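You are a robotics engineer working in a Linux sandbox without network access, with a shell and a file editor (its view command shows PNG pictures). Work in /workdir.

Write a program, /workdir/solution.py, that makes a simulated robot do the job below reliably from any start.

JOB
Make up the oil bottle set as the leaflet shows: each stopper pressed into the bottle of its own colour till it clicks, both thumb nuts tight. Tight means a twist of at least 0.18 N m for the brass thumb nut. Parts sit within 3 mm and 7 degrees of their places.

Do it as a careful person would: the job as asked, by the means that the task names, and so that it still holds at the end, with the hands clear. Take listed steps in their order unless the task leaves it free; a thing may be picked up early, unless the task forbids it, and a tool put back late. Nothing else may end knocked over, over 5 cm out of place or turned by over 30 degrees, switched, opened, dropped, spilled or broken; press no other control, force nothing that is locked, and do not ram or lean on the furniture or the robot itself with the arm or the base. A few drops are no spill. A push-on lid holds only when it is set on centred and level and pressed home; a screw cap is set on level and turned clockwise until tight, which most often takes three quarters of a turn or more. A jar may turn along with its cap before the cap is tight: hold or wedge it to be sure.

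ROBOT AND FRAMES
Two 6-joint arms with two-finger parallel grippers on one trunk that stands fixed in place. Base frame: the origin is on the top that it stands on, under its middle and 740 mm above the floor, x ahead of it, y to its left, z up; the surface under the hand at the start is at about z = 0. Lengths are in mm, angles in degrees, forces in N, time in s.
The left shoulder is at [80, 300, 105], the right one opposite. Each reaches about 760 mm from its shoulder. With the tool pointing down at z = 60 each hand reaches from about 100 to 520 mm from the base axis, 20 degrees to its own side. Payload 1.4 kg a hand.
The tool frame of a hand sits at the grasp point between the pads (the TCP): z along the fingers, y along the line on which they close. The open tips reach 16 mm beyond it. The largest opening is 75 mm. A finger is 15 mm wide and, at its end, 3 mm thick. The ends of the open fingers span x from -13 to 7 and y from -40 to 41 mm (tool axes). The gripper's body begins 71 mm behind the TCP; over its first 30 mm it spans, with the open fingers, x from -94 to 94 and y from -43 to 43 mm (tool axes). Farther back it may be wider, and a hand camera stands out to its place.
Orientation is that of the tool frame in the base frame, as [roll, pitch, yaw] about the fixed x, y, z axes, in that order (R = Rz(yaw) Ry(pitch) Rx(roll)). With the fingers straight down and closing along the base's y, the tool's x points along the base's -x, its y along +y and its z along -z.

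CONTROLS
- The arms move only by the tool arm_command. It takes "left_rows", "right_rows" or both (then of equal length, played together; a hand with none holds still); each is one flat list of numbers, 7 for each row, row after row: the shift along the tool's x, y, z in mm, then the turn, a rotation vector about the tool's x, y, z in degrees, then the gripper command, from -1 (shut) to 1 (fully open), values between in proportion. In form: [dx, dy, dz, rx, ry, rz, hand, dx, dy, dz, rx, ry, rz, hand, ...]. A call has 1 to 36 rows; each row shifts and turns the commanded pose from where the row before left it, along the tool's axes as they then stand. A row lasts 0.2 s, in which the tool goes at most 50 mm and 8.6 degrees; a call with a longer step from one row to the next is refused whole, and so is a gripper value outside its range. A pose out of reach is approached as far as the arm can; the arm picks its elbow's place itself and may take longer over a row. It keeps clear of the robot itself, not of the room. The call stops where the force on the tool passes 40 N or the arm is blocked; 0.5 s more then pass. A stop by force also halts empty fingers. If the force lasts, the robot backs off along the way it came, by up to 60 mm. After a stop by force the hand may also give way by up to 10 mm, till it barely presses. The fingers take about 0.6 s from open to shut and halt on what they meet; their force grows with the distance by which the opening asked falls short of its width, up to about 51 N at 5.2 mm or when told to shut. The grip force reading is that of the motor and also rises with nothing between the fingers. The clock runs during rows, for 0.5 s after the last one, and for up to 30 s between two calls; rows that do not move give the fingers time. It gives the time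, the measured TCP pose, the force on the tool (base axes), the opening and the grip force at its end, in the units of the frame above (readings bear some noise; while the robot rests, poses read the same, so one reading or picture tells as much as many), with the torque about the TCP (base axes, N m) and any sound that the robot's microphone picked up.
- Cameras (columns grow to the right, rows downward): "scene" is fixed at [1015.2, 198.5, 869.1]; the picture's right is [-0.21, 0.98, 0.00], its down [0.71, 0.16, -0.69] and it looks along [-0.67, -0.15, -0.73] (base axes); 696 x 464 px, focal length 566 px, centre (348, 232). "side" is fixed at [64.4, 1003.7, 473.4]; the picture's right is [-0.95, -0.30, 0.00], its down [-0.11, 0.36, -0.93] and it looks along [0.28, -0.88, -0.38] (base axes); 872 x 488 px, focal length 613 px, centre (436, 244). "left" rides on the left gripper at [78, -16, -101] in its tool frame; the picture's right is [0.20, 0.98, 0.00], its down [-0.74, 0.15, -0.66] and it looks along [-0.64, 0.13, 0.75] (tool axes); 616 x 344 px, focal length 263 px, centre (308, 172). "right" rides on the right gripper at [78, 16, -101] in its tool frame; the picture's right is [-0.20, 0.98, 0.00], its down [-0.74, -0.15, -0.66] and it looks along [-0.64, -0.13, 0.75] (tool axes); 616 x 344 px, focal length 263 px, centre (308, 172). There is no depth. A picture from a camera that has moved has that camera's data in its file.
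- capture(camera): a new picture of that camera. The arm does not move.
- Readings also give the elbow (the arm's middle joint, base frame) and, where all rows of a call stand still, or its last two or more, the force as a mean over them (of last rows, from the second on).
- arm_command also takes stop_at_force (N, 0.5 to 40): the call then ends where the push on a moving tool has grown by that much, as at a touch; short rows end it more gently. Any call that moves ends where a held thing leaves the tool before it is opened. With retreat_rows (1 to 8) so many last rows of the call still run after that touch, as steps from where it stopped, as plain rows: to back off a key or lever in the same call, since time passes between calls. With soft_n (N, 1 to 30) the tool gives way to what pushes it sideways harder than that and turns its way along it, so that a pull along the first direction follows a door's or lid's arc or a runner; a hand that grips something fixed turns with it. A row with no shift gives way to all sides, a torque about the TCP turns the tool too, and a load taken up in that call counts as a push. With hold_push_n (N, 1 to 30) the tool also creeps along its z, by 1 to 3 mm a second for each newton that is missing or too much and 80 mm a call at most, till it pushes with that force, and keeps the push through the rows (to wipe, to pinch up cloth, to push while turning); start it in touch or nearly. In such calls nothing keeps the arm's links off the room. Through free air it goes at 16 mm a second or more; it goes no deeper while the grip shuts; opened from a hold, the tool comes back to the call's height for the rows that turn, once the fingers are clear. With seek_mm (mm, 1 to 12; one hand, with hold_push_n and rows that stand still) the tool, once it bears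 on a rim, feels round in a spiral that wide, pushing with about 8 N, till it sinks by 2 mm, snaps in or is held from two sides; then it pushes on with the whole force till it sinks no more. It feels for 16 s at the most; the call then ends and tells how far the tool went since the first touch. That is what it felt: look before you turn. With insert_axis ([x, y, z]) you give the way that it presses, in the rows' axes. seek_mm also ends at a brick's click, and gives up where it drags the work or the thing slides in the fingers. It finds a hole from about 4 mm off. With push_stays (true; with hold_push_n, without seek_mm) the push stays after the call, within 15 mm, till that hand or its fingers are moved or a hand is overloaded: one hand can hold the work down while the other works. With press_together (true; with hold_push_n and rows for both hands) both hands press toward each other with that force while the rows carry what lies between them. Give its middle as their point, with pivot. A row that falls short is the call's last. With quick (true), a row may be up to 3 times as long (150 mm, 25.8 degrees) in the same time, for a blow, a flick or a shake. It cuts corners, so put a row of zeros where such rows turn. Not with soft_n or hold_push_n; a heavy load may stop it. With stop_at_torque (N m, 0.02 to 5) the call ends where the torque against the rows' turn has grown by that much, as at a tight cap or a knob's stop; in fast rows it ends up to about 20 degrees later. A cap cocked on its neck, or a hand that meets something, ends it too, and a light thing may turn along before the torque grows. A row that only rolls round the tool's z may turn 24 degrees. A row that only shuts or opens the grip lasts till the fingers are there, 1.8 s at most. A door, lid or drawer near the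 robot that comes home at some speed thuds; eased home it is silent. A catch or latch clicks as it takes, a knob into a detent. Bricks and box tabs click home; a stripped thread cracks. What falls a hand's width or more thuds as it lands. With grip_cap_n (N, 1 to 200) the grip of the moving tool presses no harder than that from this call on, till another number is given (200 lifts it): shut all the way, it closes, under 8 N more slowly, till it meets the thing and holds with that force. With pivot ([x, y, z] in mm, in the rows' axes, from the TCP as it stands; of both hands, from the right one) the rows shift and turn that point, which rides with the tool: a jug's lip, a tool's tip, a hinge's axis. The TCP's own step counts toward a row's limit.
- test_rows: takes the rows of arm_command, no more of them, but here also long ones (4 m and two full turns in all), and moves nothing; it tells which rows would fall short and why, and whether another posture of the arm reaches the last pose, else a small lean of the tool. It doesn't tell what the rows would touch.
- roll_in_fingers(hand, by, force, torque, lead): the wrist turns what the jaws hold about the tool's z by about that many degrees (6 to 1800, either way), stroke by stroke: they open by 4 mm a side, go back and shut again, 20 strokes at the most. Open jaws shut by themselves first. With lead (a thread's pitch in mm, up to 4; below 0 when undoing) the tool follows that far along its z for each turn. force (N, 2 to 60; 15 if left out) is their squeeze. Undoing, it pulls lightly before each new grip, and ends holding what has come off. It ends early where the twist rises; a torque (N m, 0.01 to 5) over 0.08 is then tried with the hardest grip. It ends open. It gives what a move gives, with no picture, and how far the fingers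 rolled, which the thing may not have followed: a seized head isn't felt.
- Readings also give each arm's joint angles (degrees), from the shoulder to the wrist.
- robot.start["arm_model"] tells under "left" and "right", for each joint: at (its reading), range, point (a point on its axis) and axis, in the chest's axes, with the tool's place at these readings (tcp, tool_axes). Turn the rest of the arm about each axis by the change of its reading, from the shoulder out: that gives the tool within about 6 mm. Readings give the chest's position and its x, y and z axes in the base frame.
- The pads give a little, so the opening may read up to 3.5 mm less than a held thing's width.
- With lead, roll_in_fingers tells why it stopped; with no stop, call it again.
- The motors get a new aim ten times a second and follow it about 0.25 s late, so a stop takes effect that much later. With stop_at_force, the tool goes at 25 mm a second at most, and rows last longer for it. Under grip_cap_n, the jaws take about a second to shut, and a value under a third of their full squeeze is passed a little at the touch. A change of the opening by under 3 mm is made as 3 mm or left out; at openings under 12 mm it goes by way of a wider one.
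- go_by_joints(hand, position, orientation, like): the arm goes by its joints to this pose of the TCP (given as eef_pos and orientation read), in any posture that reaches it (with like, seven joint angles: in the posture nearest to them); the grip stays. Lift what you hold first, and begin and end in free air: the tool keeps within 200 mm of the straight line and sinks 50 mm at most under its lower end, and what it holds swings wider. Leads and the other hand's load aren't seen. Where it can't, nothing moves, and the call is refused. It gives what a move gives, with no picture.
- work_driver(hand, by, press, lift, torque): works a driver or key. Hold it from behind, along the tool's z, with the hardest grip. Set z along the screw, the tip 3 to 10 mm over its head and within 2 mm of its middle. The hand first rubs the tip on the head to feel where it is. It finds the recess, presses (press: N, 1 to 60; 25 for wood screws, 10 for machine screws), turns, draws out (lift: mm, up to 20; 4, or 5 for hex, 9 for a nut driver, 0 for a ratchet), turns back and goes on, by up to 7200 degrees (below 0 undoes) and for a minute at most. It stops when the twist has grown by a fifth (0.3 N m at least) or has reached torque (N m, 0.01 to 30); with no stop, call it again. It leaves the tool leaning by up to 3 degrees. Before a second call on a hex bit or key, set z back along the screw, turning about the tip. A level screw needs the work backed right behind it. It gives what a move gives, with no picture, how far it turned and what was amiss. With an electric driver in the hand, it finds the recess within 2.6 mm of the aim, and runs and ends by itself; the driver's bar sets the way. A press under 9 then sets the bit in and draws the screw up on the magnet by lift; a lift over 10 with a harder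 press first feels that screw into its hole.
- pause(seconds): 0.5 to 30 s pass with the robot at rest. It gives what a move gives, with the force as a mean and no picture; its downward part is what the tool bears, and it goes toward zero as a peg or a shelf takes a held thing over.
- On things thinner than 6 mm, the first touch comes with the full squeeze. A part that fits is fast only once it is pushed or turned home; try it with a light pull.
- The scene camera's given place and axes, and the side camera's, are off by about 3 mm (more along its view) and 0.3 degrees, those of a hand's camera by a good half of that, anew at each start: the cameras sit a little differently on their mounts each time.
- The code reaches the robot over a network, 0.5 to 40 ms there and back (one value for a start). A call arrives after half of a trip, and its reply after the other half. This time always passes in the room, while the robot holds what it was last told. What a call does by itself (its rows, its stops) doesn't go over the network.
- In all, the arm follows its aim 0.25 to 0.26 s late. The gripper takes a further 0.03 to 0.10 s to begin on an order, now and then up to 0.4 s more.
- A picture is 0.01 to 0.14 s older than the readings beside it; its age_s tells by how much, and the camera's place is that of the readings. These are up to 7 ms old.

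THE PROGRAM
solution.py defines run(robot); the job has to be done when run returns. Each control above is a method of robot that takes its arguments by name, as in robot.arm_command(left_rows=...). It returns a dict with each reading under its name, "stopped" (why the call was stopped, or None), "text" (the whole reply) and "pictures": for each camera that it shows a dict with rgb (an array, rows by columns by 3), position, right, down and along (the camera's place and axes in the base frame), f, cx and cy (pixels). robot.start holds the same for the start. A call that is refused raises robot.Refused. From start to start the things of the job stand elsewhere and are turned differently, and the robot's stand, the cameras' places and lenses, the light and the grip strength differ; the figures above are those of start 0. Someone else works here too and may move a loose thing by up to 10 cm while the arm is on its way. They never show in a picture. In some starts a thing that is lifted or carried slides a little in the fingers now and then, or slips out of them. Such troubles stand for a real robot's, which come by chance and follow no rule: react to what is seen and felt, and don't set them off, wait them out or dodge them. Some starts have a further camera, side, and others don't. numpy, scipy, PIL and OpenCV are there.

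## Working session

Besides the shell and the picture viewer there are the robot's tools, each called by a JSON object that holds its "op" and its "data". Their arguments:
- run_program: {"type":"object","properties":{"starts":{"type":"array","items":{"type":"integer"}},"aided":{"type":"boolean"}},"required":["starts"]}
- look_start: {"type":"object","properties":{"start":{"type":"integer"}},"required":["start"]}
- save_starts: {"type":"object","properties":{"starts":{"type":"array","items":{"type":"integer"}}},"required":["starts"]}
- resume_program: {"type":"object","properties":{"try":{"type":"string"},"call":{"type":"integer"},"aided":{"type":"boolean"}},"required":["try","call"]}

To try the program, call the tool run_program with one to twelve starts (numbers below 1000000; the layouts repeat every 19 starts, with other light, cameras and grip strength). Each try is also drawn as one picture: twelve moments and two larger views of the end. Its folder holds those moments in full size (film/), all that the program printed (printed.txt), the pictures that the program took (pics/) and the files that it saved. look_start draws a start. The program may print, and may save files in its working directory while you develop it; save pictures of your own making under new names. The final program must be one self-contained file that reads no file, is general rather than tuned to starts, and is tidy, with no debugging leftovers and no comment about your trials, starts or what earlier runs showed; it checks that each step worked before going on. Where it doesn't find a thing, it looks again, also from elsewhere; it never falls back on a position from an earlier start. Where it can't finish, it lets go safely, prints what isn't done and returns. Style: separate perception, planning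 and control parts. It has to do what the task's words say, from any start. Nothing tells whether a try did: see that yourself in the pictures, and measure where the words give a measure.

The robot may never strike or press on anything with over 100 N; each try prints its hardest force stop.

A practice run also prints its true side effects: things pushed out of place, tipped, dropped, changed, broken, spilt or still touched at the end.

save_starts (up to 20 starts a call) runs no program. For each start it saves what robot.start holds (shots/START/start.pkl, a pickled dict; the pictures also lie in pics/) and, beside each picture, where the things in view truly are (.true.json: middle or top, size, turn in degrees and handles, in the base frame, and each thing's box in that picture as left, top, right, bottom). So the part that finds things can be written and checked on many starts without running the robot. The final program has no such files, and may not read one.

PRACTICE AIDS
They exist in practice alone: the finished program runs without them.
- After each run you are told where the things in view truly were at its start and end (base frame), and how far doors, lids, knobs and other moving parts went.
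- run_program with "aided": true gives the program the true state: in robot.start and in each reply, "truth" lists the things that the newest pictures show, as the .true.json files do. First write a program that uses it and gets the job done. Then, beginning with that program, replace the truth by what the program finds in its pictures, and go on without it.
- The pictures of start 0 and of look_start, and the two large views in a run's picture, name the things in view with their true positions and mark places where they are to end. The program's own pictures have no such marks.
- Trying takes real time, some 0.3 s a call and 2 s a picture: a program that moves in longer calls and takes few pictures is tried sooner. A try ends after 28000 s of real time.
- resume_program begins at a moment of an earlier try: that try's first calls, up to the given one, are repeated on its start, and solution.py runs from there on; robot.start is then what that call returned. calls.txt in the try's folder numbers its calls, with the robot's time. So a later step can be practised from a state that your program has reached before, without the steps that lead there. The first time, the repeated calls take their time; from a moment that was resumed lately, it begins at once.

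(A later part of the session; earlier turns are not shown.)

```bash
cd /workdir; cat -n src/f_world.py | sed -n 401,540p; cat -n src/g_plan.py
```

```text
   401	            hold = turn(2, yaw_of(inverse(before) @ inverse(hold))) @ hold
   402	        step = step_between(np.eye(4), before @ hold) * (0, 1, 0, 1, 0, 1)
   403	        pose = nudged(np.eye(4), step) @ inverse(hold)
   404	        doubt = about(PADS, spread((0.8, 2, 0.8), (1.2, 0.5, 1.2)), pose)
   405	        freedom = spread((0.2, 1, 0.2), (0.25, 0.1, 0.25))
   406	        for way in arm.where()[2, :3], pose[:3, 2]:
   407	            freedom[3:, 3:] += 0.3 * np.outer(*[way * (1, 0, 1)] * 2)
   408	        thing.put(arm, pose, doubt + spread((0, 0, 3 * spins), 0), about(PADS, freedom, pose))
   409	
   410	    def note_touch(self, arm):
   411	        """Allows for what gives way when an arm bears down on something."""
   412	        arm.strain(1.5)
   413	
   414	    def note_bump(self, thing, seat):
   415	        """Allows for what may shift when a held thing bears on the rim of a seat."""
   416	        thing.bumps += 1
   417	        self.belief.loosen(thing, thing.freedom * 0.5)
   418	        self.belief.loosen(seat.support, seat.support.freedom * 0.1)
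   419	
   420	    def note_inside(self, thing, seat):
   421	        """Notes that a held thing is within its play of a seat, sideways."""
   422	        pose = self.belief.between(seat.support, thing)[0]
   423	        pose[:2, 3], thing.bumps = seat.pose[:2, 3], 0
   424	        self.belief.observe(seat.support, thing, pose,
   425	                            level_spread(pose, 0, (1, 1, 0)) / (0.3 + 0.7 * seat.play) ** 2)
   426	
   427	    def note_release(self, thing, seat, spin):
   428	        """Notes that a thing lies in a seat, turned so about its own z."""
   429	        pose = seat.pose @ spin
   430	        loose = sliding(pose, 60 * seat.play / thing.kind.size, seat.play)
   431	        tipping = level_spread(pose, (0.3, 0.3, 0), (0.3, 0.3, 0.6))
   432	        if seat.support is None:
   433	            self.belief.hand_over(thing, None)
   434	            change = step_between(pose, thing.pose)
   435	            turned = np.arctan2(dot(change[:3], pose[2, :3]), 1)
   436	            pose = frame(turn(2, turned)[:3, :3] @ pose[:3, :3], (*thing.pose[:2, 3], pose[2, 3]))
   437	            thing.put(None, pose, loose + tipping * 0.1, sliding(pose, 50 / thing.kind.size))
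   438	        elif seat.support.name == "rack":
   439	            thing.put(seat.support, pose, spread(2, 2), spread(0.7, 0.7))
   440	        else:
   441	            thing.put(seat.support, pose, loose + tipping * 0.2, loose, 1)
   442	
   443	    def note_turn(self, nut, seat, angle):
   444	        """Notes that a nut was turned down its thread."""
   445	        left = nut.pose[2, 3] - seat.pose[2, 3] + THREAD_LENGTH
   446	        nut.pose = nut.pose @ shift(z=-np.clip(left, 0, THREAD_PITCH * angle / (2 * np.pi)))
   447	        self.belief.loosen(nut, spread(0, (0, 0, 0.3)))
   448	
   449	    def judge(self, picture, thing, fit):
   450	        """Keeps count of how often a thing was seen and missed, and gives it up if need be.
   451	        A miss counts for less where the thing would cover few pixels."""
   452	        if fit:
   453	            thing.credit = min(thing.credit + 1, 3)
   454	        elif fit is False and picture.can_verify(thing) and not thing.sure:
   455	            self.refute(thing)
   456	        elif fit is False:
   457	            thing.credit -= 1.2 * ramp(thing.kind.size / picture.grain(thing), 12, 30)
   458	            if thing.credit < 0:
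   459	                self.lose(thing)
   460	
   461	    def recheck(self, name, thing, extras=2):
   462	        """Looks at a thing on the table from near, and afresh round it if it doesn't show as it
   463	        should.  Tells whether it is found; None without a good view."""
   464	        fit = self.look([name], thing, extras=extras, nudges=(0, 3, 10))[0]
   465	        if fit is None or fit and fit.matched > 0.75 and not thing.fell:
   466	            return fit and True
   467	        thing.found = False
   468	        self.find(self.pictures[0], thing.name, (*thing.middle()[:2], 25 if fit else 140))
   469	        if not thing.found and not fit:
   470	            self.refute(thing)
   471	        thing.found |= bool(fit)
   472	        return thing.found
   473	
   474	    def find_in_seat(self, picture, seat):
   475	        """Tries whether a missing thing lies in the seat to which it was last brought."""
   476	        thing, before = seat.holder, self.belief.snapshot()
   477	        self.note_release(thing, seat, seat.spin)
   478	        self.note_turn(thing, seat, 2 * np.pi * seat.turned)
   479	        self.belief.loosen(thing, spread(0, (0, 0, 2.5)))
   480	        fit = not picture.is_far_from(thing) and self.follow([picture], thing, (0, 1))[picture]
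   481	        say("in seat?", thing.name, fit and (round(fit.matched, 2), round(fit.painted(), 2)))
   482	        if not (fit and fit.matched > 0.7 and fit.painted() > 0.35):
   483	            self.belief.restore(before)
   484	
   485	    def inspect(self, name, seats=()):
   486	        """Takes a picture, checks all known things in it and looks for the missing ones, in the
   487	        seats and on the table."""
   488	        self.look([name], extras=3)
   489	        picture, fits = self.pictures[0], {}
   490	        for thing in self.known():
   491	            if all(fits.get(carrier) for carrier in thing.carriers()[:1]):
   492	                nudges = (0, 3, 12, 45) if thing.kind.size > 150 else (0, 3)
   493	                fits[thing] = self.follow([picture], thing, nudges)[picture]
   494	                if thing.parent is None:
   495	                    self.judge(picture, thing, fits[thing])
   496	        for seat in seats:
   497	            if seat.is_in_doubt() and fits.get(self["caddy"]) and seat.support in self.known():
   498	                self.find_in_seat(picture, seat)
   499	        for thing in {thing.name: thing for thing in self.things}.values():
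   500	            if thing.met or thing.name not in ("pale divider", "dark divider", "handle"):
   501	                self.find(picture, thing.name)
   502	        seen = carry(inverse(picture.camera.where()), GROUND)
   503	        sharpness = np.minimum(picture.focal / np.linalg.norm(seen, axis=1), 1) ** 2
   504	        self.coverage += sharpness * (picture.shows(seen) & unhidden(seen, self.scenery(picture)))
   505	        return picture
   506	
   507	    def unseen_place(self):
   508	        """The middle of the part of the table where missing things most likely lie."""
   509	        likely = np.exp(-((np.abs(GROUND[:, :2] - (340, 0)) / (330, 600)) ** 4).sum(1))
   510	        for thing in self.things:
   511	            if thing.met and not thing.found:
   512	                likely += 8 * np.exp(-(np.linalg.norm((GROUND - thing.middle())[:, :2], axis=1) / 90) ** 2)
   513	        for thing in self.known():
   514	            likely *= thing.kind.distance(carry(inverse(thing.where()), GROUND)) > 4
   515	        likely *= np.exp(-4 * self.coverage) * is_off_robot(GROUND)
   516	        nearness = np.exp(-(cdist(GROUND, GROUND) / 90) ** 2)
   517	        weights = likely * nearness[(nearness @ likely).argmax()]
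   518	        return GROUND[np.argsort(-weights)[:14]]
   519	
   520	    def label_votes(self, picture):
   521	        """Above zero if the picture shows the caddy's label along its -y, below zero if along +y."""
   522	        caddy, votes = self["caddy"], 0.0
   523	        pose = self.belief.between(picture.camera, caddy)[0]
   524	        others = self.scenery(picture, [caddy])
   525	        for side in (-1, 1):
   526	            redness = []
   527	            for xs in ((-15, -9, -3, 3, 9, 15), (-46, -40, -34, 34, 40, 46)):
   528	                points = carry(pose, [(x, 68.5 * side, z) for x in xs for z in (23, 26, 29)])
   529	                facing = dot(unit(points), pose[:3, 1] * side) < -0.2
   530	                points = points[facing & picture.shows(points) & unhidden(points, others)]
   531	                if len(points) > 5:
   532	                    tones = sample(picture.tones(), picture.project(points)[None])[0]
   533	                    redness.append(np.median(tones[:, 1] + 0.5 * tones[:, 2]))
   534	            if len(redness) == 2:
   535	                votes -= side * np.clip((redness[0] - redness[1] - 0.2) / 0.15, -1, 1)
   536	        return votes
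     1	# ======================================================================
     2	# Planning: room to move in, and ways through it
     3	# ======================================================================
     4	FAR = 45.0
     5	STRIDE = 1.5 * RAD
     6	JOINT_WEIGHTS = np.array([1.0, 1.0, 0.9, 0.6, 0.5, 0.35])
     7	
     8	
     9	class Space:
    10	    """The room that an arm has, with its fingers so far open and a load (kind, pose in the tool).
    11	
    12	    Obstacles are pairs of kind and pose.  The other arm is in any of some postures, or parked."""
    13	
    14	    def __init__(self, world, arm, obstacles, opening, load=None, postures=()):
    15	        self.arm, self.load, self.opening = arm, load, round(opening)
    16	        self.random = np.random.default_rng(world.pictures_taken)
    17	        self.most_lean = load[0].most_lean * RAD if load else 0
    18	        self.held = hand_balls(arm.side, self.opening)
    19	        self.tips = LINK_COUNT + np.flatnonzero(self.held[:, 2] > -10)
    20	        if load:
    21	            balls = load[0].balls
    22	            self.held = np.vstack([self.held, np.c_[carry(load[1], balls[:, :3]), balls[:, 3]]])
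    23	        self.obstacles = [(kind, inverse(pose), carry(pose, kind.bounds)) for kind, pose in obstacles]
    24	        other = world.partner(arm)
    25	        self.balls = [MAST, foot_balls(other.side)]
    26	        for joints in postures if len(postures) else [parking(other.side)]:
    27	            balls = world.robot_balls(other, joints)
    28	            self.balls.append(np.vstack([balls[:LINK_COUNT], balls[LINK_COUNT::2] + (0, 0, 0, 15)]))
    29	        self.low, self.high = world.fence()
    30	        self.work = load if load and load[0].size > 150 else None
    31	
    32	    def around(self, kind, pose):
    33	        """From now on the arm's links keep clear of a thing that the hand is to hold there."""
    34	        self.work = (kind, pose) if kind.size > 150 else None
    35	        return self
    36	
    37	    def clearance(self, joints):
    38	        """How far the arm stays from everything at these readings, up to FAR."""
    39	        shape, joints = joints.shape[:-1], joints.reshape(-1, 6)
    40	        result = np.full(len(joints), -99.0)
    41	        usable = np.flatnonzero(joint_room(joints) > 0)
    42	        for part in np.array_split(usable, len(usable) // 500 + 1) if len(usable) else ():
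    43	            result[part] = self.gaps(joints[part]).min(1)
    44	        return np.minimum(result, FAR).reshape(shape)
    45	
    46	    def gaps(self, joints):
    47	        """The clearance of each ball of the arm, for each set of readings."""
    48	        middles, radii = arm_balls(self.arm.side, self.arm.bent(joints), self.held)
    49	        middles = carry(self.arm.base(), middles)
    50	        gaps = middles[..., 2] - radii
    51	        gaps[:, self.tips] += 10
    52	        walls = np.minimum(middles[..., :2] - self.low, self.high - middles[..., :2]).min(-1)
    53	        gaps = np.minimum(gaps, walls - radii + 15)
    54	        low, high = middles - (radii + FAR)[:, None], middles + (radii + FAR)[:, None]
    55	        lowest, highest = low.min(1), high.max(1)
    56	
    57	        def near(points):
    58	            least, most = points.min(0), points.max(0)
    59	            rows = np.flatnonzero(((lowest < most) & (highest > least)).all(1))
    60	            row, ball = np.nonzero(((low[rows] < most) & (high[rows] > least)).all(2))
    61	            return rows[row], ball
    62	
    63	        for kind, back, bounds in self.obstacles:
    64	            at = near(bounds)
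    65	            gaps[at] = np.minimum(gaps[at], kind.distance(carry(back, middles[at])) - radii[at[1]])
    66	        for balls in self.balls:
    67	            at = near(np.vstack([balls[:, :3] - balls[:, 3:], balls[:, :3] + balls[:, 3:]]))
    68	            apart = (cdist(middles[at], balls[:, :3]) - balls[:, 3]).min(1)
    69	            gaps[at] = np.minimum(gaps[at], apart - radii[at[1]] - 10)
    70	        if self.work:
    71	            kind, pose = self.work
    72	            pose = self.arm.tool_at(joints) @ pose if self.load else pose
    73	            apart = kind.distance(carry(inverse(pose), middles[:, :LINK_COUNT])) - radii[:LINK_COUNT]
    74	            gaps[:, :LINK_COUNT] = np.minimum(gaps[:, :LINK_COUNT], apart)
    75	        own = np.concatenate([np.tile(foot_balls(self.arm.side)[:, :3], (len(joints), 1, 1)),
    76	                              middles[:, :5]], 1)
    77	        bulk = LINK_COUNT + np.flatnonzero(self.held[:, 3] > 4)
    78	        apart = np.linalg.norm(middles[:, bulk, None] - own[:, None], axis=-1).min(-1)
    79	        gaps[:, bulk] = np.minimum(gaps[:, bulk], apart - radii[bulk] - 36)
    80	        return np.c_[gaps, 4 + 2 * room_to_itself(self.arm.side, joints, self.opening)]
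    81	
    82	    def lean(self, joints):
    83	        """By how much the load leans from upright."""
    84	        return np.arccos(np.clip(self.arm.tool_at(joints)[..., 2, :3] @ self.load[1][:3, 2], -1, 1))
    85	
    86	
    87	def joint_distance(first, second):
    88	    return np.linalg.norm((first - second) * JOINT_WEIGHTS, axis=-1)
    89	
    90	
    91	LIFTS = np.array([(0, -1, 0, 0, 0, 0), (0, 0, -1, 0, 0, 0), (0, -1, 0.7, 0, 0, 0),
    92	                  (0, -0.4, -0.8, 1.2, 0, 0)])
    93	
    94	
    95	def within_range(joints, room=0.1 * RAD):
    96	    return np.clip(joints, JOINT_LOW + room, JOINT_HIGH - room)
    97	
    98	
    99	def stations(ends, count, width, random):
   100	    """Joint angles that a way might pass: some lifted off its ends, and some at random."""
   101	    lifts = np.vstack([LIFTS * size * RAD for size in (5, 11, 19, 30)])
   102	    part = np.clip(random.uniform(-0.3, 1.3, (count, 1)), 0, 1)
   103	    scatter = random.normal(size=(count, 6)) * random.uniform(0, width * RAD, (count, 1))
   104	    scatter += LIFTS[random.integers(0, 4, count)] * random.uniform(0, 2 * width * RAD, (count, 1))
   105	    return within_range(np.vstack([ends[0] + lifts, ends[1] + lifts,
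   106	                                   ends[0] + (ends[1] - ends[0]) * part + scatter]), 1.5 * RAD)
   107	
   108	
   109	def shortest_way(want, nodes):
   110	    """The shortest way from the first node to the second, by way of others, that lacks no room."""
   111	    lengths = joint_distance(nodes[:, None], nodes)
   112	    costs, checked = lengths + 0.08, set()
   113	    for _ in range(100):
   114	        total, before = dijkstra(costs, indices=0, return_predecessors=True)
   115	        if not np.isfinite(total[1]):
   116	            break
   117	        route = [1]
   118	        while route[0] != 0:
   119	            route.insert(0, before[route[0]])
   120	        for edge in sorted(set(zip(route[:-1], route[1:])) - checked):
   121	            joints = np.linspace(*nodes[list(edge)], int(lengths[edge] / STRIDE) + 3)
   122	            lack = want(joints)
   123	            if lack.max() > 0:
   124	                away = joint_distance(nodes, joints[lack.argmax()])
   125	                costs += 0.15 * (away[:, None] + away < 1.02 * lengths)
   126	                costs[edge] = costs[edge[::-1]] = np.inf
   127	                break
   128	            checked.add(edge)
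   129	        else:
   130	            return nodes[route[1:]]
   131	    return None
   132	
   133	
   134	def free_parts(want, starts, targets):
   135	    """What part of each straight line in joint space can be gone before room is lacking."""
   136	    strides = STRIDE / np.maximum(joint_distance(starts, targets), STRIDE)
   137	    gone, going = np.zeros(len(starts)), np.ones(len(starts), bool)
   138	    while going.any():
   139	        ahead = np.minimum(gone + strides, 1)
   140	        going[going] = want((starts + (targets - starts) * ahead[:, None])[going]) <= 0
   141	        gone[going] = ahead[going]
   142	        going &= gone < 1
   143	    return gone
   144	
   145	
   146	def winding_way(want, ends, random):
   147	    """A way that is found by growing chains of joint angles from both ends, till two meet."""
   148	    trees = [[ends[:1]], [ends[1:]]]
   149	    for own, other in [trees, trees[::-1]] * 20:
   150	        tips, aims = (np.array([chain[-1] for chain in tree]) for tree in (own, other))
   151	        meet = np.argsort(joint_distance(aims[:, None], tips).min(1)
   152	                          * random.uniform(1, 3, len(aims)))[:6]
   153	        scatter = random.normal(size=(40, 6)) * (np.ptp(ends, axis=0) / 2 + 35 * RAD)
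   154	        targets = np.vstack([aims[meet], ends.mean(0) + scatter])
   155	        nearest = joint_distance(targets[:, None], tips).argmin(1)
   156	        starts, level = tips[nearest], slice(-20, None)
   157	        targets[level, 3] = starts[level, 1:4].sum(1) - targets[level, 1:3].sum(1)
   158	        targets[level, 4] = starts[level, 4]
   159	        gone = free_parts(want, starts, targets)
   160	        for k in np.flatnonzero(gone[:len(meet)] == 1):
   161	            chain = np.vstack([own[nearest[k]], other[meet[k]][::-1]])
   162	            chain = chain if own is trees[0] else chain[::-1]
   163	            way = shortest_way(want, np.vstack([ends, chain[1:-1]]))
   164	            return chain[1:] if way is None else way
   165	        reached = starts + (targets - starts) * 0.8 * gone[:, None]
   166	        own += [np.vstack([own[nearest[k]], reached[k]])
   167	                for k in np.flatnonzero(joint_distance(starts, reached) > STRIDE)]
   168	    return None
   169	
   170	
   171	def find_way(space, start, goal):
   172	    """Waypoints in joint space that lead to the goal with room to spare; None if none is found."""
   173	    ends = np.array([start, goal])
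   174	    at_ends = space.gaps(ends)
   175	    at_ends = np.minimum(at_ends - 1, at_ends * 0.8)
   176	    least_room = min(joint_room(ends).min(), 0) - 0.1 * RAD
   177	    most_lean = max(space.most_lean, space.lean(ends).max() + 2 * RAD) if space.most_lean else 0
   178	
   179	    def lacking(margin, joints):
   180	        """How much room is lacking at each of these joint angles; near the ends less will do."""
   181	        away = joint_distance(joints[:, None], ends)[..., None] / RAD
   182	        lack = (np.minimum(margin, (at_ends + 0.6 * away).min(1)) - space.gaps(joints)).max(1)
   183	        lack = np.maximum(lack, (least_room - joint_room(joints)) / RAD)
   184	        return np.maximum(lack, (space.lean(joints) - most_lean) / RAD) if most_lean else lack
   185	
   186	    for margin, count, width in ((22, 0, 0), (22, 200, 14), (15, 600, 25), (9, 900, 30), (4, 999, 15)):
   187	        want, nodes = functools.partial(lacking, margin), stations(ends, count, width, space.random)
   188	        way = shortest_way(want, np.vstack([ends, nodes[lacking(margin + 4, nodes) < 0][:160]]))
   189	        if way is None and margin < 12:
   190	            way = winding_way(want, ends, space.random)
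   191	            say("winding", margin, None if way is None else len(way))
   192	        if way is not None:
   193	            return way
   194	    return None
   195	
   196	
   197	def parking(side):
   198	    """Joint angles at which an arm is high out of the other one's way."""
   199	    return np.array([20 * side, -25, -25, -10, 0, 0]) * RAD
   200	
   201	
   202	def facing(side, place):
   203	    """Joint angles at which the hand's camera roughly faces a place on the table."""
   204	    ahead, aside = place[0] - 60, place[1] - 300 * side
   205	    return np.array([np.arctan2(aside, max(ahead, 60)), (np.hypot(ahead, aside) - 380) / 400,
   206	                     0.1, -0.4, 0, 0])
   207	
   208	
   209	def lookout(side):
   210	    """Joint angles from which the hand's camera overlooks its side of the table."""
   211	    return np.array([10 * side, -46, 16, -4, -30 * side, 90 * side]) * RAD
```

```bash
cd /workdir; cat -n src/g_quest.py | sed -n 1,330p
```

```text
     1	# ======================================================================
     2	# Planning: grasps and seats
     3	# ======================================================================
     4	POINTING_DOWN = frame(np.diag([-1.0, 1.0, -1.0]))
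     5	
     6	
     7	def holding(point, tilt, depth, spin=0):
     8	    """The tool's pose in a thing's axes, when a point of the thing lies so deep between the pads.
     9	    It is spun about the thing's z and tilted about the line on which the fingers close (above
    10	    zero lifts the camera's side)."""
    11	    return (shift(*point) @ turn(2, spin * RAD) @ POINTING_DOWN @ turn(1, tilt * RAD)
    12	            @ shift(1, 0, -depth))
    13	
    14	
    15	class Grasps:
    16	    """The ways to hold a kind of thing.
    17	
    18	    spare: the gap on each side of it while the fingers are open.
    19	    lift: how far the hand goes straight up from it."""
    20	
    21	    def __init__(self, kind, width, spare, lift, depth, points, spins, tilts, cost):
    22	        self.kind, self.spare, self.lift = kind, spare, lift
    23	        self.turns = turn(2, np.arange(kind.turns) * 2 * np.pi / kind.turns)
    24	        self.tools, self.costs, self.widths = np.zeros((0, 4, 4)), np.zeros(0), np.zeros(0)
    25	        body = hand_balls(1, width + 2 * spare)
    26	        for point, spin, tilt in itertools.product(points, spins, tilts):
    27	            tool = holding(point, tilt, depth, spin)
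    28	            if (kind.distance(carry(tool, body[:, :3])) - body[:, 3]).min() > min(spare - 1, 4):
    29	                self.add(tool, cost(point, tilt), width)
    30	
    31	    def add(self, tool, cost, width):
    32	        self.tools = np.concatenate([self.tools, tool[None]])
    33	        self.costs, self.widths = np.r_[self.costs, cost], np.r_[self.widths, width]
    34	
    35	
    36	@functools.cache
    37	def grasps_of(name):
    38	    kind, sort = KINDS[name], name.split()[-1]
    39	    tilts = range(-50, 31, 5)
    40	
    41	    def upright(point, tilt):
    42	        return (tilt / 35) ** 2 + (min(tilt + 15, 0) / 16) ** 2
    43	
    44	    if sort == "divider":
    45	        points = [(x, 0, 50) for x in (-48, -44, -40, -36, -20, 20, 36, 40, 44, 48)]
    46	        grasps = Grasps(kind, 2 * kind.halves[0, 1], 8, 26, 6, points, [0], tilts[2:],
    47	                        lambda point, tilt: (tilt / 30) ** 2 + (point[0] / 35) ** 2)
    48	        for x, spin, tilt in itertools.product((-22, 22), (0, 180), (-40, -30, 0, 20, 30, 35)):
    49	            edgeways = holding((x, -28, 6 * abs(np.sin(tilt * RAD))), tilt, 13, spin)
    50	            grasps.add(inverse(kind.rests[0]) @ edgeways, (tilt / 35) ** 2, 56)
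    51	        return grasps
    52	    if sort == "bottle":
    53	        grasps = Grasps(kind, 23.6, 8, 34, 2, [(0, 0, 114)], range(0, 90, 15), tilts[::2], upright)
    54	        for tilt in (-90, -70, -60, -50, -40, 45, 55, 90):
    55	            grasps.add(holding((0, 0, 60), tilt, 3), 8, 49.6)
    56	        return grasps
    57	    if sort == "collar":
    58	        return Grasps(kind, 39.8, 6, 24, 8, [(0, 0, 7.5)], [0], [-100, -85, -70, -60, *tilts], upright)
    59	    if sort == "nut":
    60	        return Grasps(kind, 25, 7, 24, 8, [(0, 0, 11)], [0], [-100, -85, -70, -60, *tilts],
    61	                      lambda point, tilt: (tilt / 50) ** 2)
    62	    if sort == "handle":
    63	        points = [(x, 0, 7) for x in (-30, 0, 30)]
    64	        return Grasps(kind, 22, 7, 24, 7, points, [0], range(-50, 41, 5),
    65	                      lambda point, tilt: (tilt / 50) ** 2 + (point[0] / 40) ** 2)
    66	    if sort == "stopper":
    67	        grasps = Grasps(kind, 26.2, 7, 34, 6, [(0, 0, 8)], [0], range(-150, 151, 6),
    68	                        lambda point, tilt: min(((tilt + 20) / 50) ** 2, 3))
    69	        for end in (-1, 1):
    70	            grasps.add(shift(z=1) @ turn(0, end * np.pi / 2) @ shift(1, 0, -7), 5, 34)
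    71	        return grasps
    72	    points = [(x, y, 34) for x in (-45, -24, 24, 45) for y in (-62.5, 62.5)]
    73	    return Grasps(kind, 11, 8, 34, 2, points, [0], tilts,
    74	                  lambda point, tilt: (tilt / 40) ** 2 + (point[0] / 30) ** 2)
    75	
    76	
    77	def way_up(tools):
    78	    """The most upright way along which open fingers leave a thing without brushing it."""
    79	    return unit(UP - tools[..., :3, 1] * tools[..., 2:3, 1])
    80	
    81	
    82	def stand_costs(space, tools, lift, least=1):
    83	    """How awkward it is to bring the tool down to these poses from so high above, and up again."""
    84	    costs = np.full(tools.shape[:-2], np.inf)
    85	    open_to = (tools[..., 2, 2] < -0.15) & (np.abs(tools[..., 2, 1]) < 0.6)
    86	    tools, heights = tools[open_to], np.linspace(0, lift, int(lift / 25) + 2)
    87	    joints = space.arm.joints_to(np.array([moved(tools, height * UP) for height in heights]
    88	                                          + [moved(tools, min(lift, 36) * way_up(tools))]))
    89	    room = joint_room(joints).min(0)
    90	    clearance = np.where(room > (0.9 + 0.3 * least) * RAD, FAR, -99.0)
    91	    for level in joints:
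    92	        left = clearance > least
    93	        clearance[left] = np.minimum(clearance[left], space.clearance(level[left]))
    94	    costs[open_to] = np.where(clearance > least, 12 * np.exp(-clearance.clip(-9) / 5)
    95	                              + 12 * np.exp(-room.clip(0) / (2.5 * RAD)) + 14 * tools[:, 2, 1] ** 2, np.inf)
    96	    return costs
    97	
    98	
    99	def jamming(arm, kind, holds, starts, ends):
   100	    """A cost where a tall thing, held so, would hit the arm's links between two tool poses."""
   101	    if kind.size < 250:
   102	        return 0
   103	    joints = np.linspace(*np.broadcast_arrays(arm.joints_to(starts), arm.joints_to(ends)), 30)
   104	    joints = np.nan_to_num(joints)
   105	    middles, radii = arm_balls(arm.side, joints, np.zeros((0, 4)))
   106	    gaps = kind.distance(carry(holds @ inverse(tool_pose(arm.side, joints)), middles)) - radii
   107	    return 40 * (gaps.min((0, -1)) < 2)
   108	
   109	
   110	def cramped(arm, tools):
   111	    """Whether an arm lacks the room for the command that presses down hard at these poses."""
   112	    joints = np.nan_to_num(arm.joints_to(tools))
   113	    joints -= giving_way(arm.side, joints, 25 * UP)
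   114	    return (joint_room(joints) < 0) | (room_to_itself(arm.side, joints, 26) < 12)
   115	
   116	
   117	class Seat:
   118	    """Where a thing of some name belongs: a pose in its support's axes, or on the table.
   119	
   120	    gates: the heights over that pose at which it has to find its way into something.
   121	    play: how far it may be off sideways there.
   122	    early: how far above that pose the fingers have to let it go.
   123	    beside: other things that help to see where it is."""
   124	
   125	    def __init__(self, name, support, pose, gates=(), play=3.0, early=0, beside=()):
   126	        self.name, self.support, self.pose, self.beside = name, support, pose, beside
   127	        self.gates, self.play, self.early = gates, play, early
   128	        self.lift = max(gates, default=20) + 5
   129	        self.assign(None, None)
   130	
   131	    def assign(self, thing, spin):
   132	        """Notes which thing is brought here, and how it is turned about its own z."""
   133	        self.holder, self.spin, self.fast, self.turned = thing, spin, False, 0.0
   134	
   135	    def is_in_doubt(self):
   136	        """Whether the thing that was brought here has been lost from sight."""
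   137	        return bool(self.holder and not self.holder.found)
   138	
   139	    def is_pressed(self):
   140	        return bool(self.support) and self.name.endswith("stopper")
   141	
   142	    def is_filled(self):
   143	        return bool(self.holder and self.holder.found and self.holder.parent is self.support)
   144	
   145	    def is_done(self):
   146	        return self.is_filled() and (self.fast or not (self.is_pressed() or self.name == "nut"))
   147	
   148	    def place(self, layout=None):
   149	        """The seated thing's pose in the room."""
   150	        if self.support is None:
   151	            return self.pose
   152	        return (layout[self.support] if layout else self.support.where()) @ self.pose
   153	
   154	    def lowest(self, layout=None):
   155	        return moved(self.place(layout), self.early * UP)
   156	
   157	
   158	CELLS = {"black": (29.5, 30), "green": (-29.5, 30), "blue": (29.5, -30), "white": (-29.5, -30)}
   159	
   160	
   161	def seats_of(world):
   162	    """The seats in the order of the leaflet; the caddy's label faces along its -y."""
   163	    caddy, bottles = world["caddy"], [world[colour + " bottle"] for colour in COLOURS]
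   164	    return [Seat("pale divider", caddy, shift(z=9), [36], 0.4, 14),
   165	            Seat("dark divider", caddy, shift(z=9) @ turn(2, np.pi / 2), [56, 36, 28], 0.6),
   166	            *[Seat(colour + " bottle", caddy, shift(*CELLS[colour], 9), [54, 34], 1.5)
   167	              for colour in COLOURS],
   168	            *[Seat("collar", bottle, shift(z=91.5), [36.5], 1.2, 6) for bottle in bottles],
   169	            *[Seat(colour + " stopper", bottle, shift(z=128), [16], 1.2)
   170	              for colour, bottle in zip(COLOURS, bottles)],
   171	            Seat("handle", caddy, shift(z=184.2), [25], 0.8),
   172	            *[Seat("nut", caddy, shift(x, 0, 203), [6.2], 0.4, 0, [world["handle"]]) for x in STUDS]]
   173	
   174	
   175	# ======================================================================
   176	# Planning: which arm takes what where
   177	# ======================================================================
   178	Move = collections.namedtuple("Move", "cost arm thing hold width spare seat")
   179	NO_MOVE = Move(np.inf, *[None] * 6)
   180	NARROW = 3.5
   181	DETOUR = 9.0
   182	OUT_OF_THE_WAY = shift(z=-999)
   183	
   184	
   185	def cheapest(moves):
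   186	    return min(moves, key=lambda move: move.cost, default=NO_MOVE)
   187	
   188	
   189	def wariness(thing, arm, tools):
   190	    """A cost for tool poses like those in which an arm has failed at a thing."""
   191	    return sum(2 + 7 * np.exp(((tools[..., :3, :3] * tool[:3, :3]).sum((-1, -2)) - 3) / 0.15)
   192	               for fumbler, tool in thing.fumbles if fumbler is arm)
   193	
   194	
   195	class Planner:
   196	    """Plans on a layout: the things' poses, as they are or as they might be."""
   197	
   198	    def __init__(self, world, layout=None, reserved=()):
   199	        self.world, self.arms, self.reserved = world, list(world.arms.values()), list(reserved)
   200	        self.layout = layout or {thing: thing.where() for thing in world.things if thing.met}
   201	
   202	    def after(self, thing, pose):
   203	        return Planner(self.world, {**self.layout, thing: pose}, self.reserved)
   204	
   205	    def obstacles(self, but=None):
   206	        return [(thing.kind, pose) for thing, pose in self.layout.items()
   207	                if thing is not but and but not in thing.carriers()]
   208	
   209	    def space(self, arm, opening, but=None, laden=False, postures=()):
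   210	        """An arm's room among all things but one, which is in its hand if it is laden."""
   211	        load = (but.kind, but.pose) if laden and but else None
   212	        return Space(self.world, arm, self.obstacles(but), opening, load, postures)
   213	
   214	    def stands(self, arm, thing, pose, lift, spare, usable=True, least=1):
   215	        """For each way to hold a thing at a pose: the least cost, and the tool in its axes."""
   216	        grasps = grasps_of(thing.name)
   217	        holds = grasps.turns[None] @ grasps.tools[:, None]
   218	        costs = np.full(holds.shape[:2], np.inf)
   219	        for width in set(grasps.widths[usable & (grasps.widths > 0)]):
   220	            chosen = usable & (grasps.widths == width)
   221	            space = self.space(arm, width + 2 * spare, thing).around(thing.kind, pose)
   222	            costs[chosen] = stand_costs(space, pose @ holds[chosen], lift, least)
   223	        return costs.min(1), holds[np.arange(len(holds)), costs.argmin(1)]
   224	
   225	    def picks(self, arm, thing):
   226	        """The costs, holds and spare openings for picking a thing up, narrow in a tight place.
   227	        A lying bottle is best not taken by its neck, about which it would swing."""
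   228	        grasps, pose = grasps_of(thing.name), self.layout[thing]
   229	        costs, holds = self.stands(arm, thing, pose, grasps.lift, grasps.spare)
   230	        tight, others = self.stands(arm, thing, pose, grasps.lift, NARROW, costs > 8, -1.5)
   231	        narrow = tight + 4 < costs
   232	        holds = np.where(narrow[:, None, None], others, holds)
   233	        costs = np.minimum(tight + 4, costs) + grasps.costs + wariness(thing, arm, pose @ holds)
   234	        if thing.name.endswith("bottle") and pose[2, 2] < 0.5:
   235	            costs += 25 * (grasps.widths < 30)
   236	        return costs, holds, np.where(narrow, NARROW, grasps.spare)
   237	
   238	    def settings(self, arm, thing, seat, usable=True, starts=None):
   239	        """The cost of seating a thing, for each way to hold it, coming from these tool poses."""
   240	        pose = seat.lowest(self.layout)
   241	        costs, holds = self.stands(arm, thing, pose, seat.lift - seat.early, NARROW, usable)
   242	        if starts is not None:
   243	            costs[usable] += jamming(arm, thing.kind, holds[usable], starts[usable], pose @ holds[usable])
   244	        return costs + 6 * cramped(arm, pose @ holds) if seat.is_pressed() else costs
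   245	
   246	    def direct(self, thing, seat, picks=None):
   247	        """The best move by which one arm takes a thing to a seat."""
   248	        moves = []
   249	        for arm in self.arms:
   250	            costs, holds, spares = picks[arm] if picks else self.picks(arm, thing)
   251	            costs = costs + self.settings(arm, thing, seat, np.isfinite(costs),
   252	                                          self.layout[thing] @ holds)
   253	            best = costs.argmin()
   254	            moves.append(Move(costs[best], arm, thing, holds[best],
   255	                              grasps_of(thing.name).widths[best], spares[best], seat))
   256	        return cheapest(moves)
   257	
   258	    def slots(self, divider):
   259	        """Seats for a divider in its slot of the rack: as it came, or standing on its end."""
   260	        slot, on_end = shift(*dict(KINDS["rack"].carries)[divider.name]), shift(-28) @ lying(61.5)
   261	        poses = [shift(x) @ turn(2, yaw) @ on_end for x in (-25, 25) for yaw in (0, np.pi)]
   262	        return [Seat(divider.name, self.world["rack"], slot @ pose, [14], 0.6)
   263	                for pose in [np.eye(4), *poses]]
   264	
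   265	    def spots(self, thing, rest, centre=(300, 0), count=10):
   266	        """Free seats on the table for a thing that rests so, well apart, those near a place first."""
   267	        places = np.mgrid[130:481:20, -440:441:20, 12:13].reshape(3, -1).T
   268	        room = np.min([kind.distance(carry(inverse(pose), places))
   269	                       for kind, pose in self.obstacles(thing) + self.reserved], 0)
   270	        room -= np.linalg.norm(carry(rest, thing.kind.bounds)[:, :2], axis=1).max()
   271	        feet = cdist(places[:, :2], [(60, 300), (60, -300), (-60, 0)]).min(1)
   272	        costs = np.linalg.norm(places[:, :2] - centre, axis=1) / 60 + 14 * np.exp(-room / 22)
   273	        costs[(room < 12) | (feet < 190)] = np.inf
   274	        poses = turn(2, np.arange(0, thing.kind.period(rest), 30) * RAD) @ rest
   275	        seats = []
   276	        while len(seats) < count * len(poses) and np.isfinite(costs.min()):
   277	            place = places[costs.argmin()]
   278	            costs += 4 * ramp(np.linalg.norm(places - place, axis=1), 110, 0) + 9 * (places == place).all(1)
   279	            seats += [Seat(thing.name, None, shift(*place[:2]) @ pose) for pose in poses]
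   280	        return seats
   281	
   282	    def stages(self, thing, **where):
   283	        """Seats at which a thing may stop on its way."""
   284	        if thing.name.endswith("divider"):
   285	            return self.slots(thing)
   286	        return self.spots(thing, thing.kind.rests[0], **where)
   287	
   288	    def onward(self, thing, seats, further=lambda seat: 0):
   289	        """A function that tells the cost of taking a thing from a stage to the best of some seats,
   290	        and further from there."""
   291	        grasps, tolls = grasps_of(thing.name), [further(seat) for seat in seats]
   292	        ends = {arm: np.min([self.settings(arm, thing, seat) + toll for seat, toll in zip(seats, tolls)], 0)
   293	                for arm in self.arms}
   294	
   295	        def cost(stage):
   296	            return min((end + grasps.costs + self.stands(arm, thing, stage.place(), grasps.lift,
   297	                                                         grasps.spare, np.isfinite(end))[0]).min()
   298	                       for arm, end in ends.items())
   299	        return cost
   300	
   301	    def relay(self, thing, stages, onward=lambda stage: 0):
   302	        """The best move that sets a thing down at one of some stages, and its cost from there on."""
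   303	        picks, best = {arm: self.picks(arm, thing) for arm in self.arms}, NO_MOVE
   304	        least = min(costs.min() for costs, _, _ in picks.values())
   305	        for k, stage in enumerate(stages if np.isfinite(least) else ()):
   306	            if k > 0.3 * len(stages) and best.cost < least + DETOUR + 13:
   307	                break
   308	            move = self.direct(thing, stage, picks)
   309	            cost = move.cost + DETOUR + 3 * k / len(stages)
   310	            if cost < best.cost:
   311	                best = cheapest([best, move._replace(cost=cost + onward(stage))])
   312	        return best
   313	
   314	    def turn_round(self, thing, seat):
   315	        """The best move that lays a fallen thing down as it lies, but so that it can be stood up."""
   316	        first = self.onward(thing, [seat])
   317	        onward = self.onward(thing, [seat, *self.stages(thing, count=2)],
   318	                             lambda stage: 0 if stage is seat else DETOUR + first(stage))
   319	        return self.relay(thing, self.spots(thing, thing.kind.rests[-1]), onward)
   320	
   321	    def next_move(self, things, seat):
   322	        """The best move that brings one of some things to a seat, or nearer to it.  A divider that
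   323	        lies flat can only be taken by its edges, and has to go back into the rack first."""
   324	        if seat.name.endswith("divider") and abs(self.layout[things[0]][2, 1]) > 0.5:
   325	            seat = self.slots(things[0])[0]
   326	        best = cheapest([self.direct(thing, seat) for thing in things])
   327	        if best.cost > DETOUR + 5:
   328	            best = cheapest([best] + [self.relay(thing, self.stages(thing), self.onward(thing, [seat]))
   329	                                      for thing in things])
   330	        if not np.isfinite(best.cost):
```

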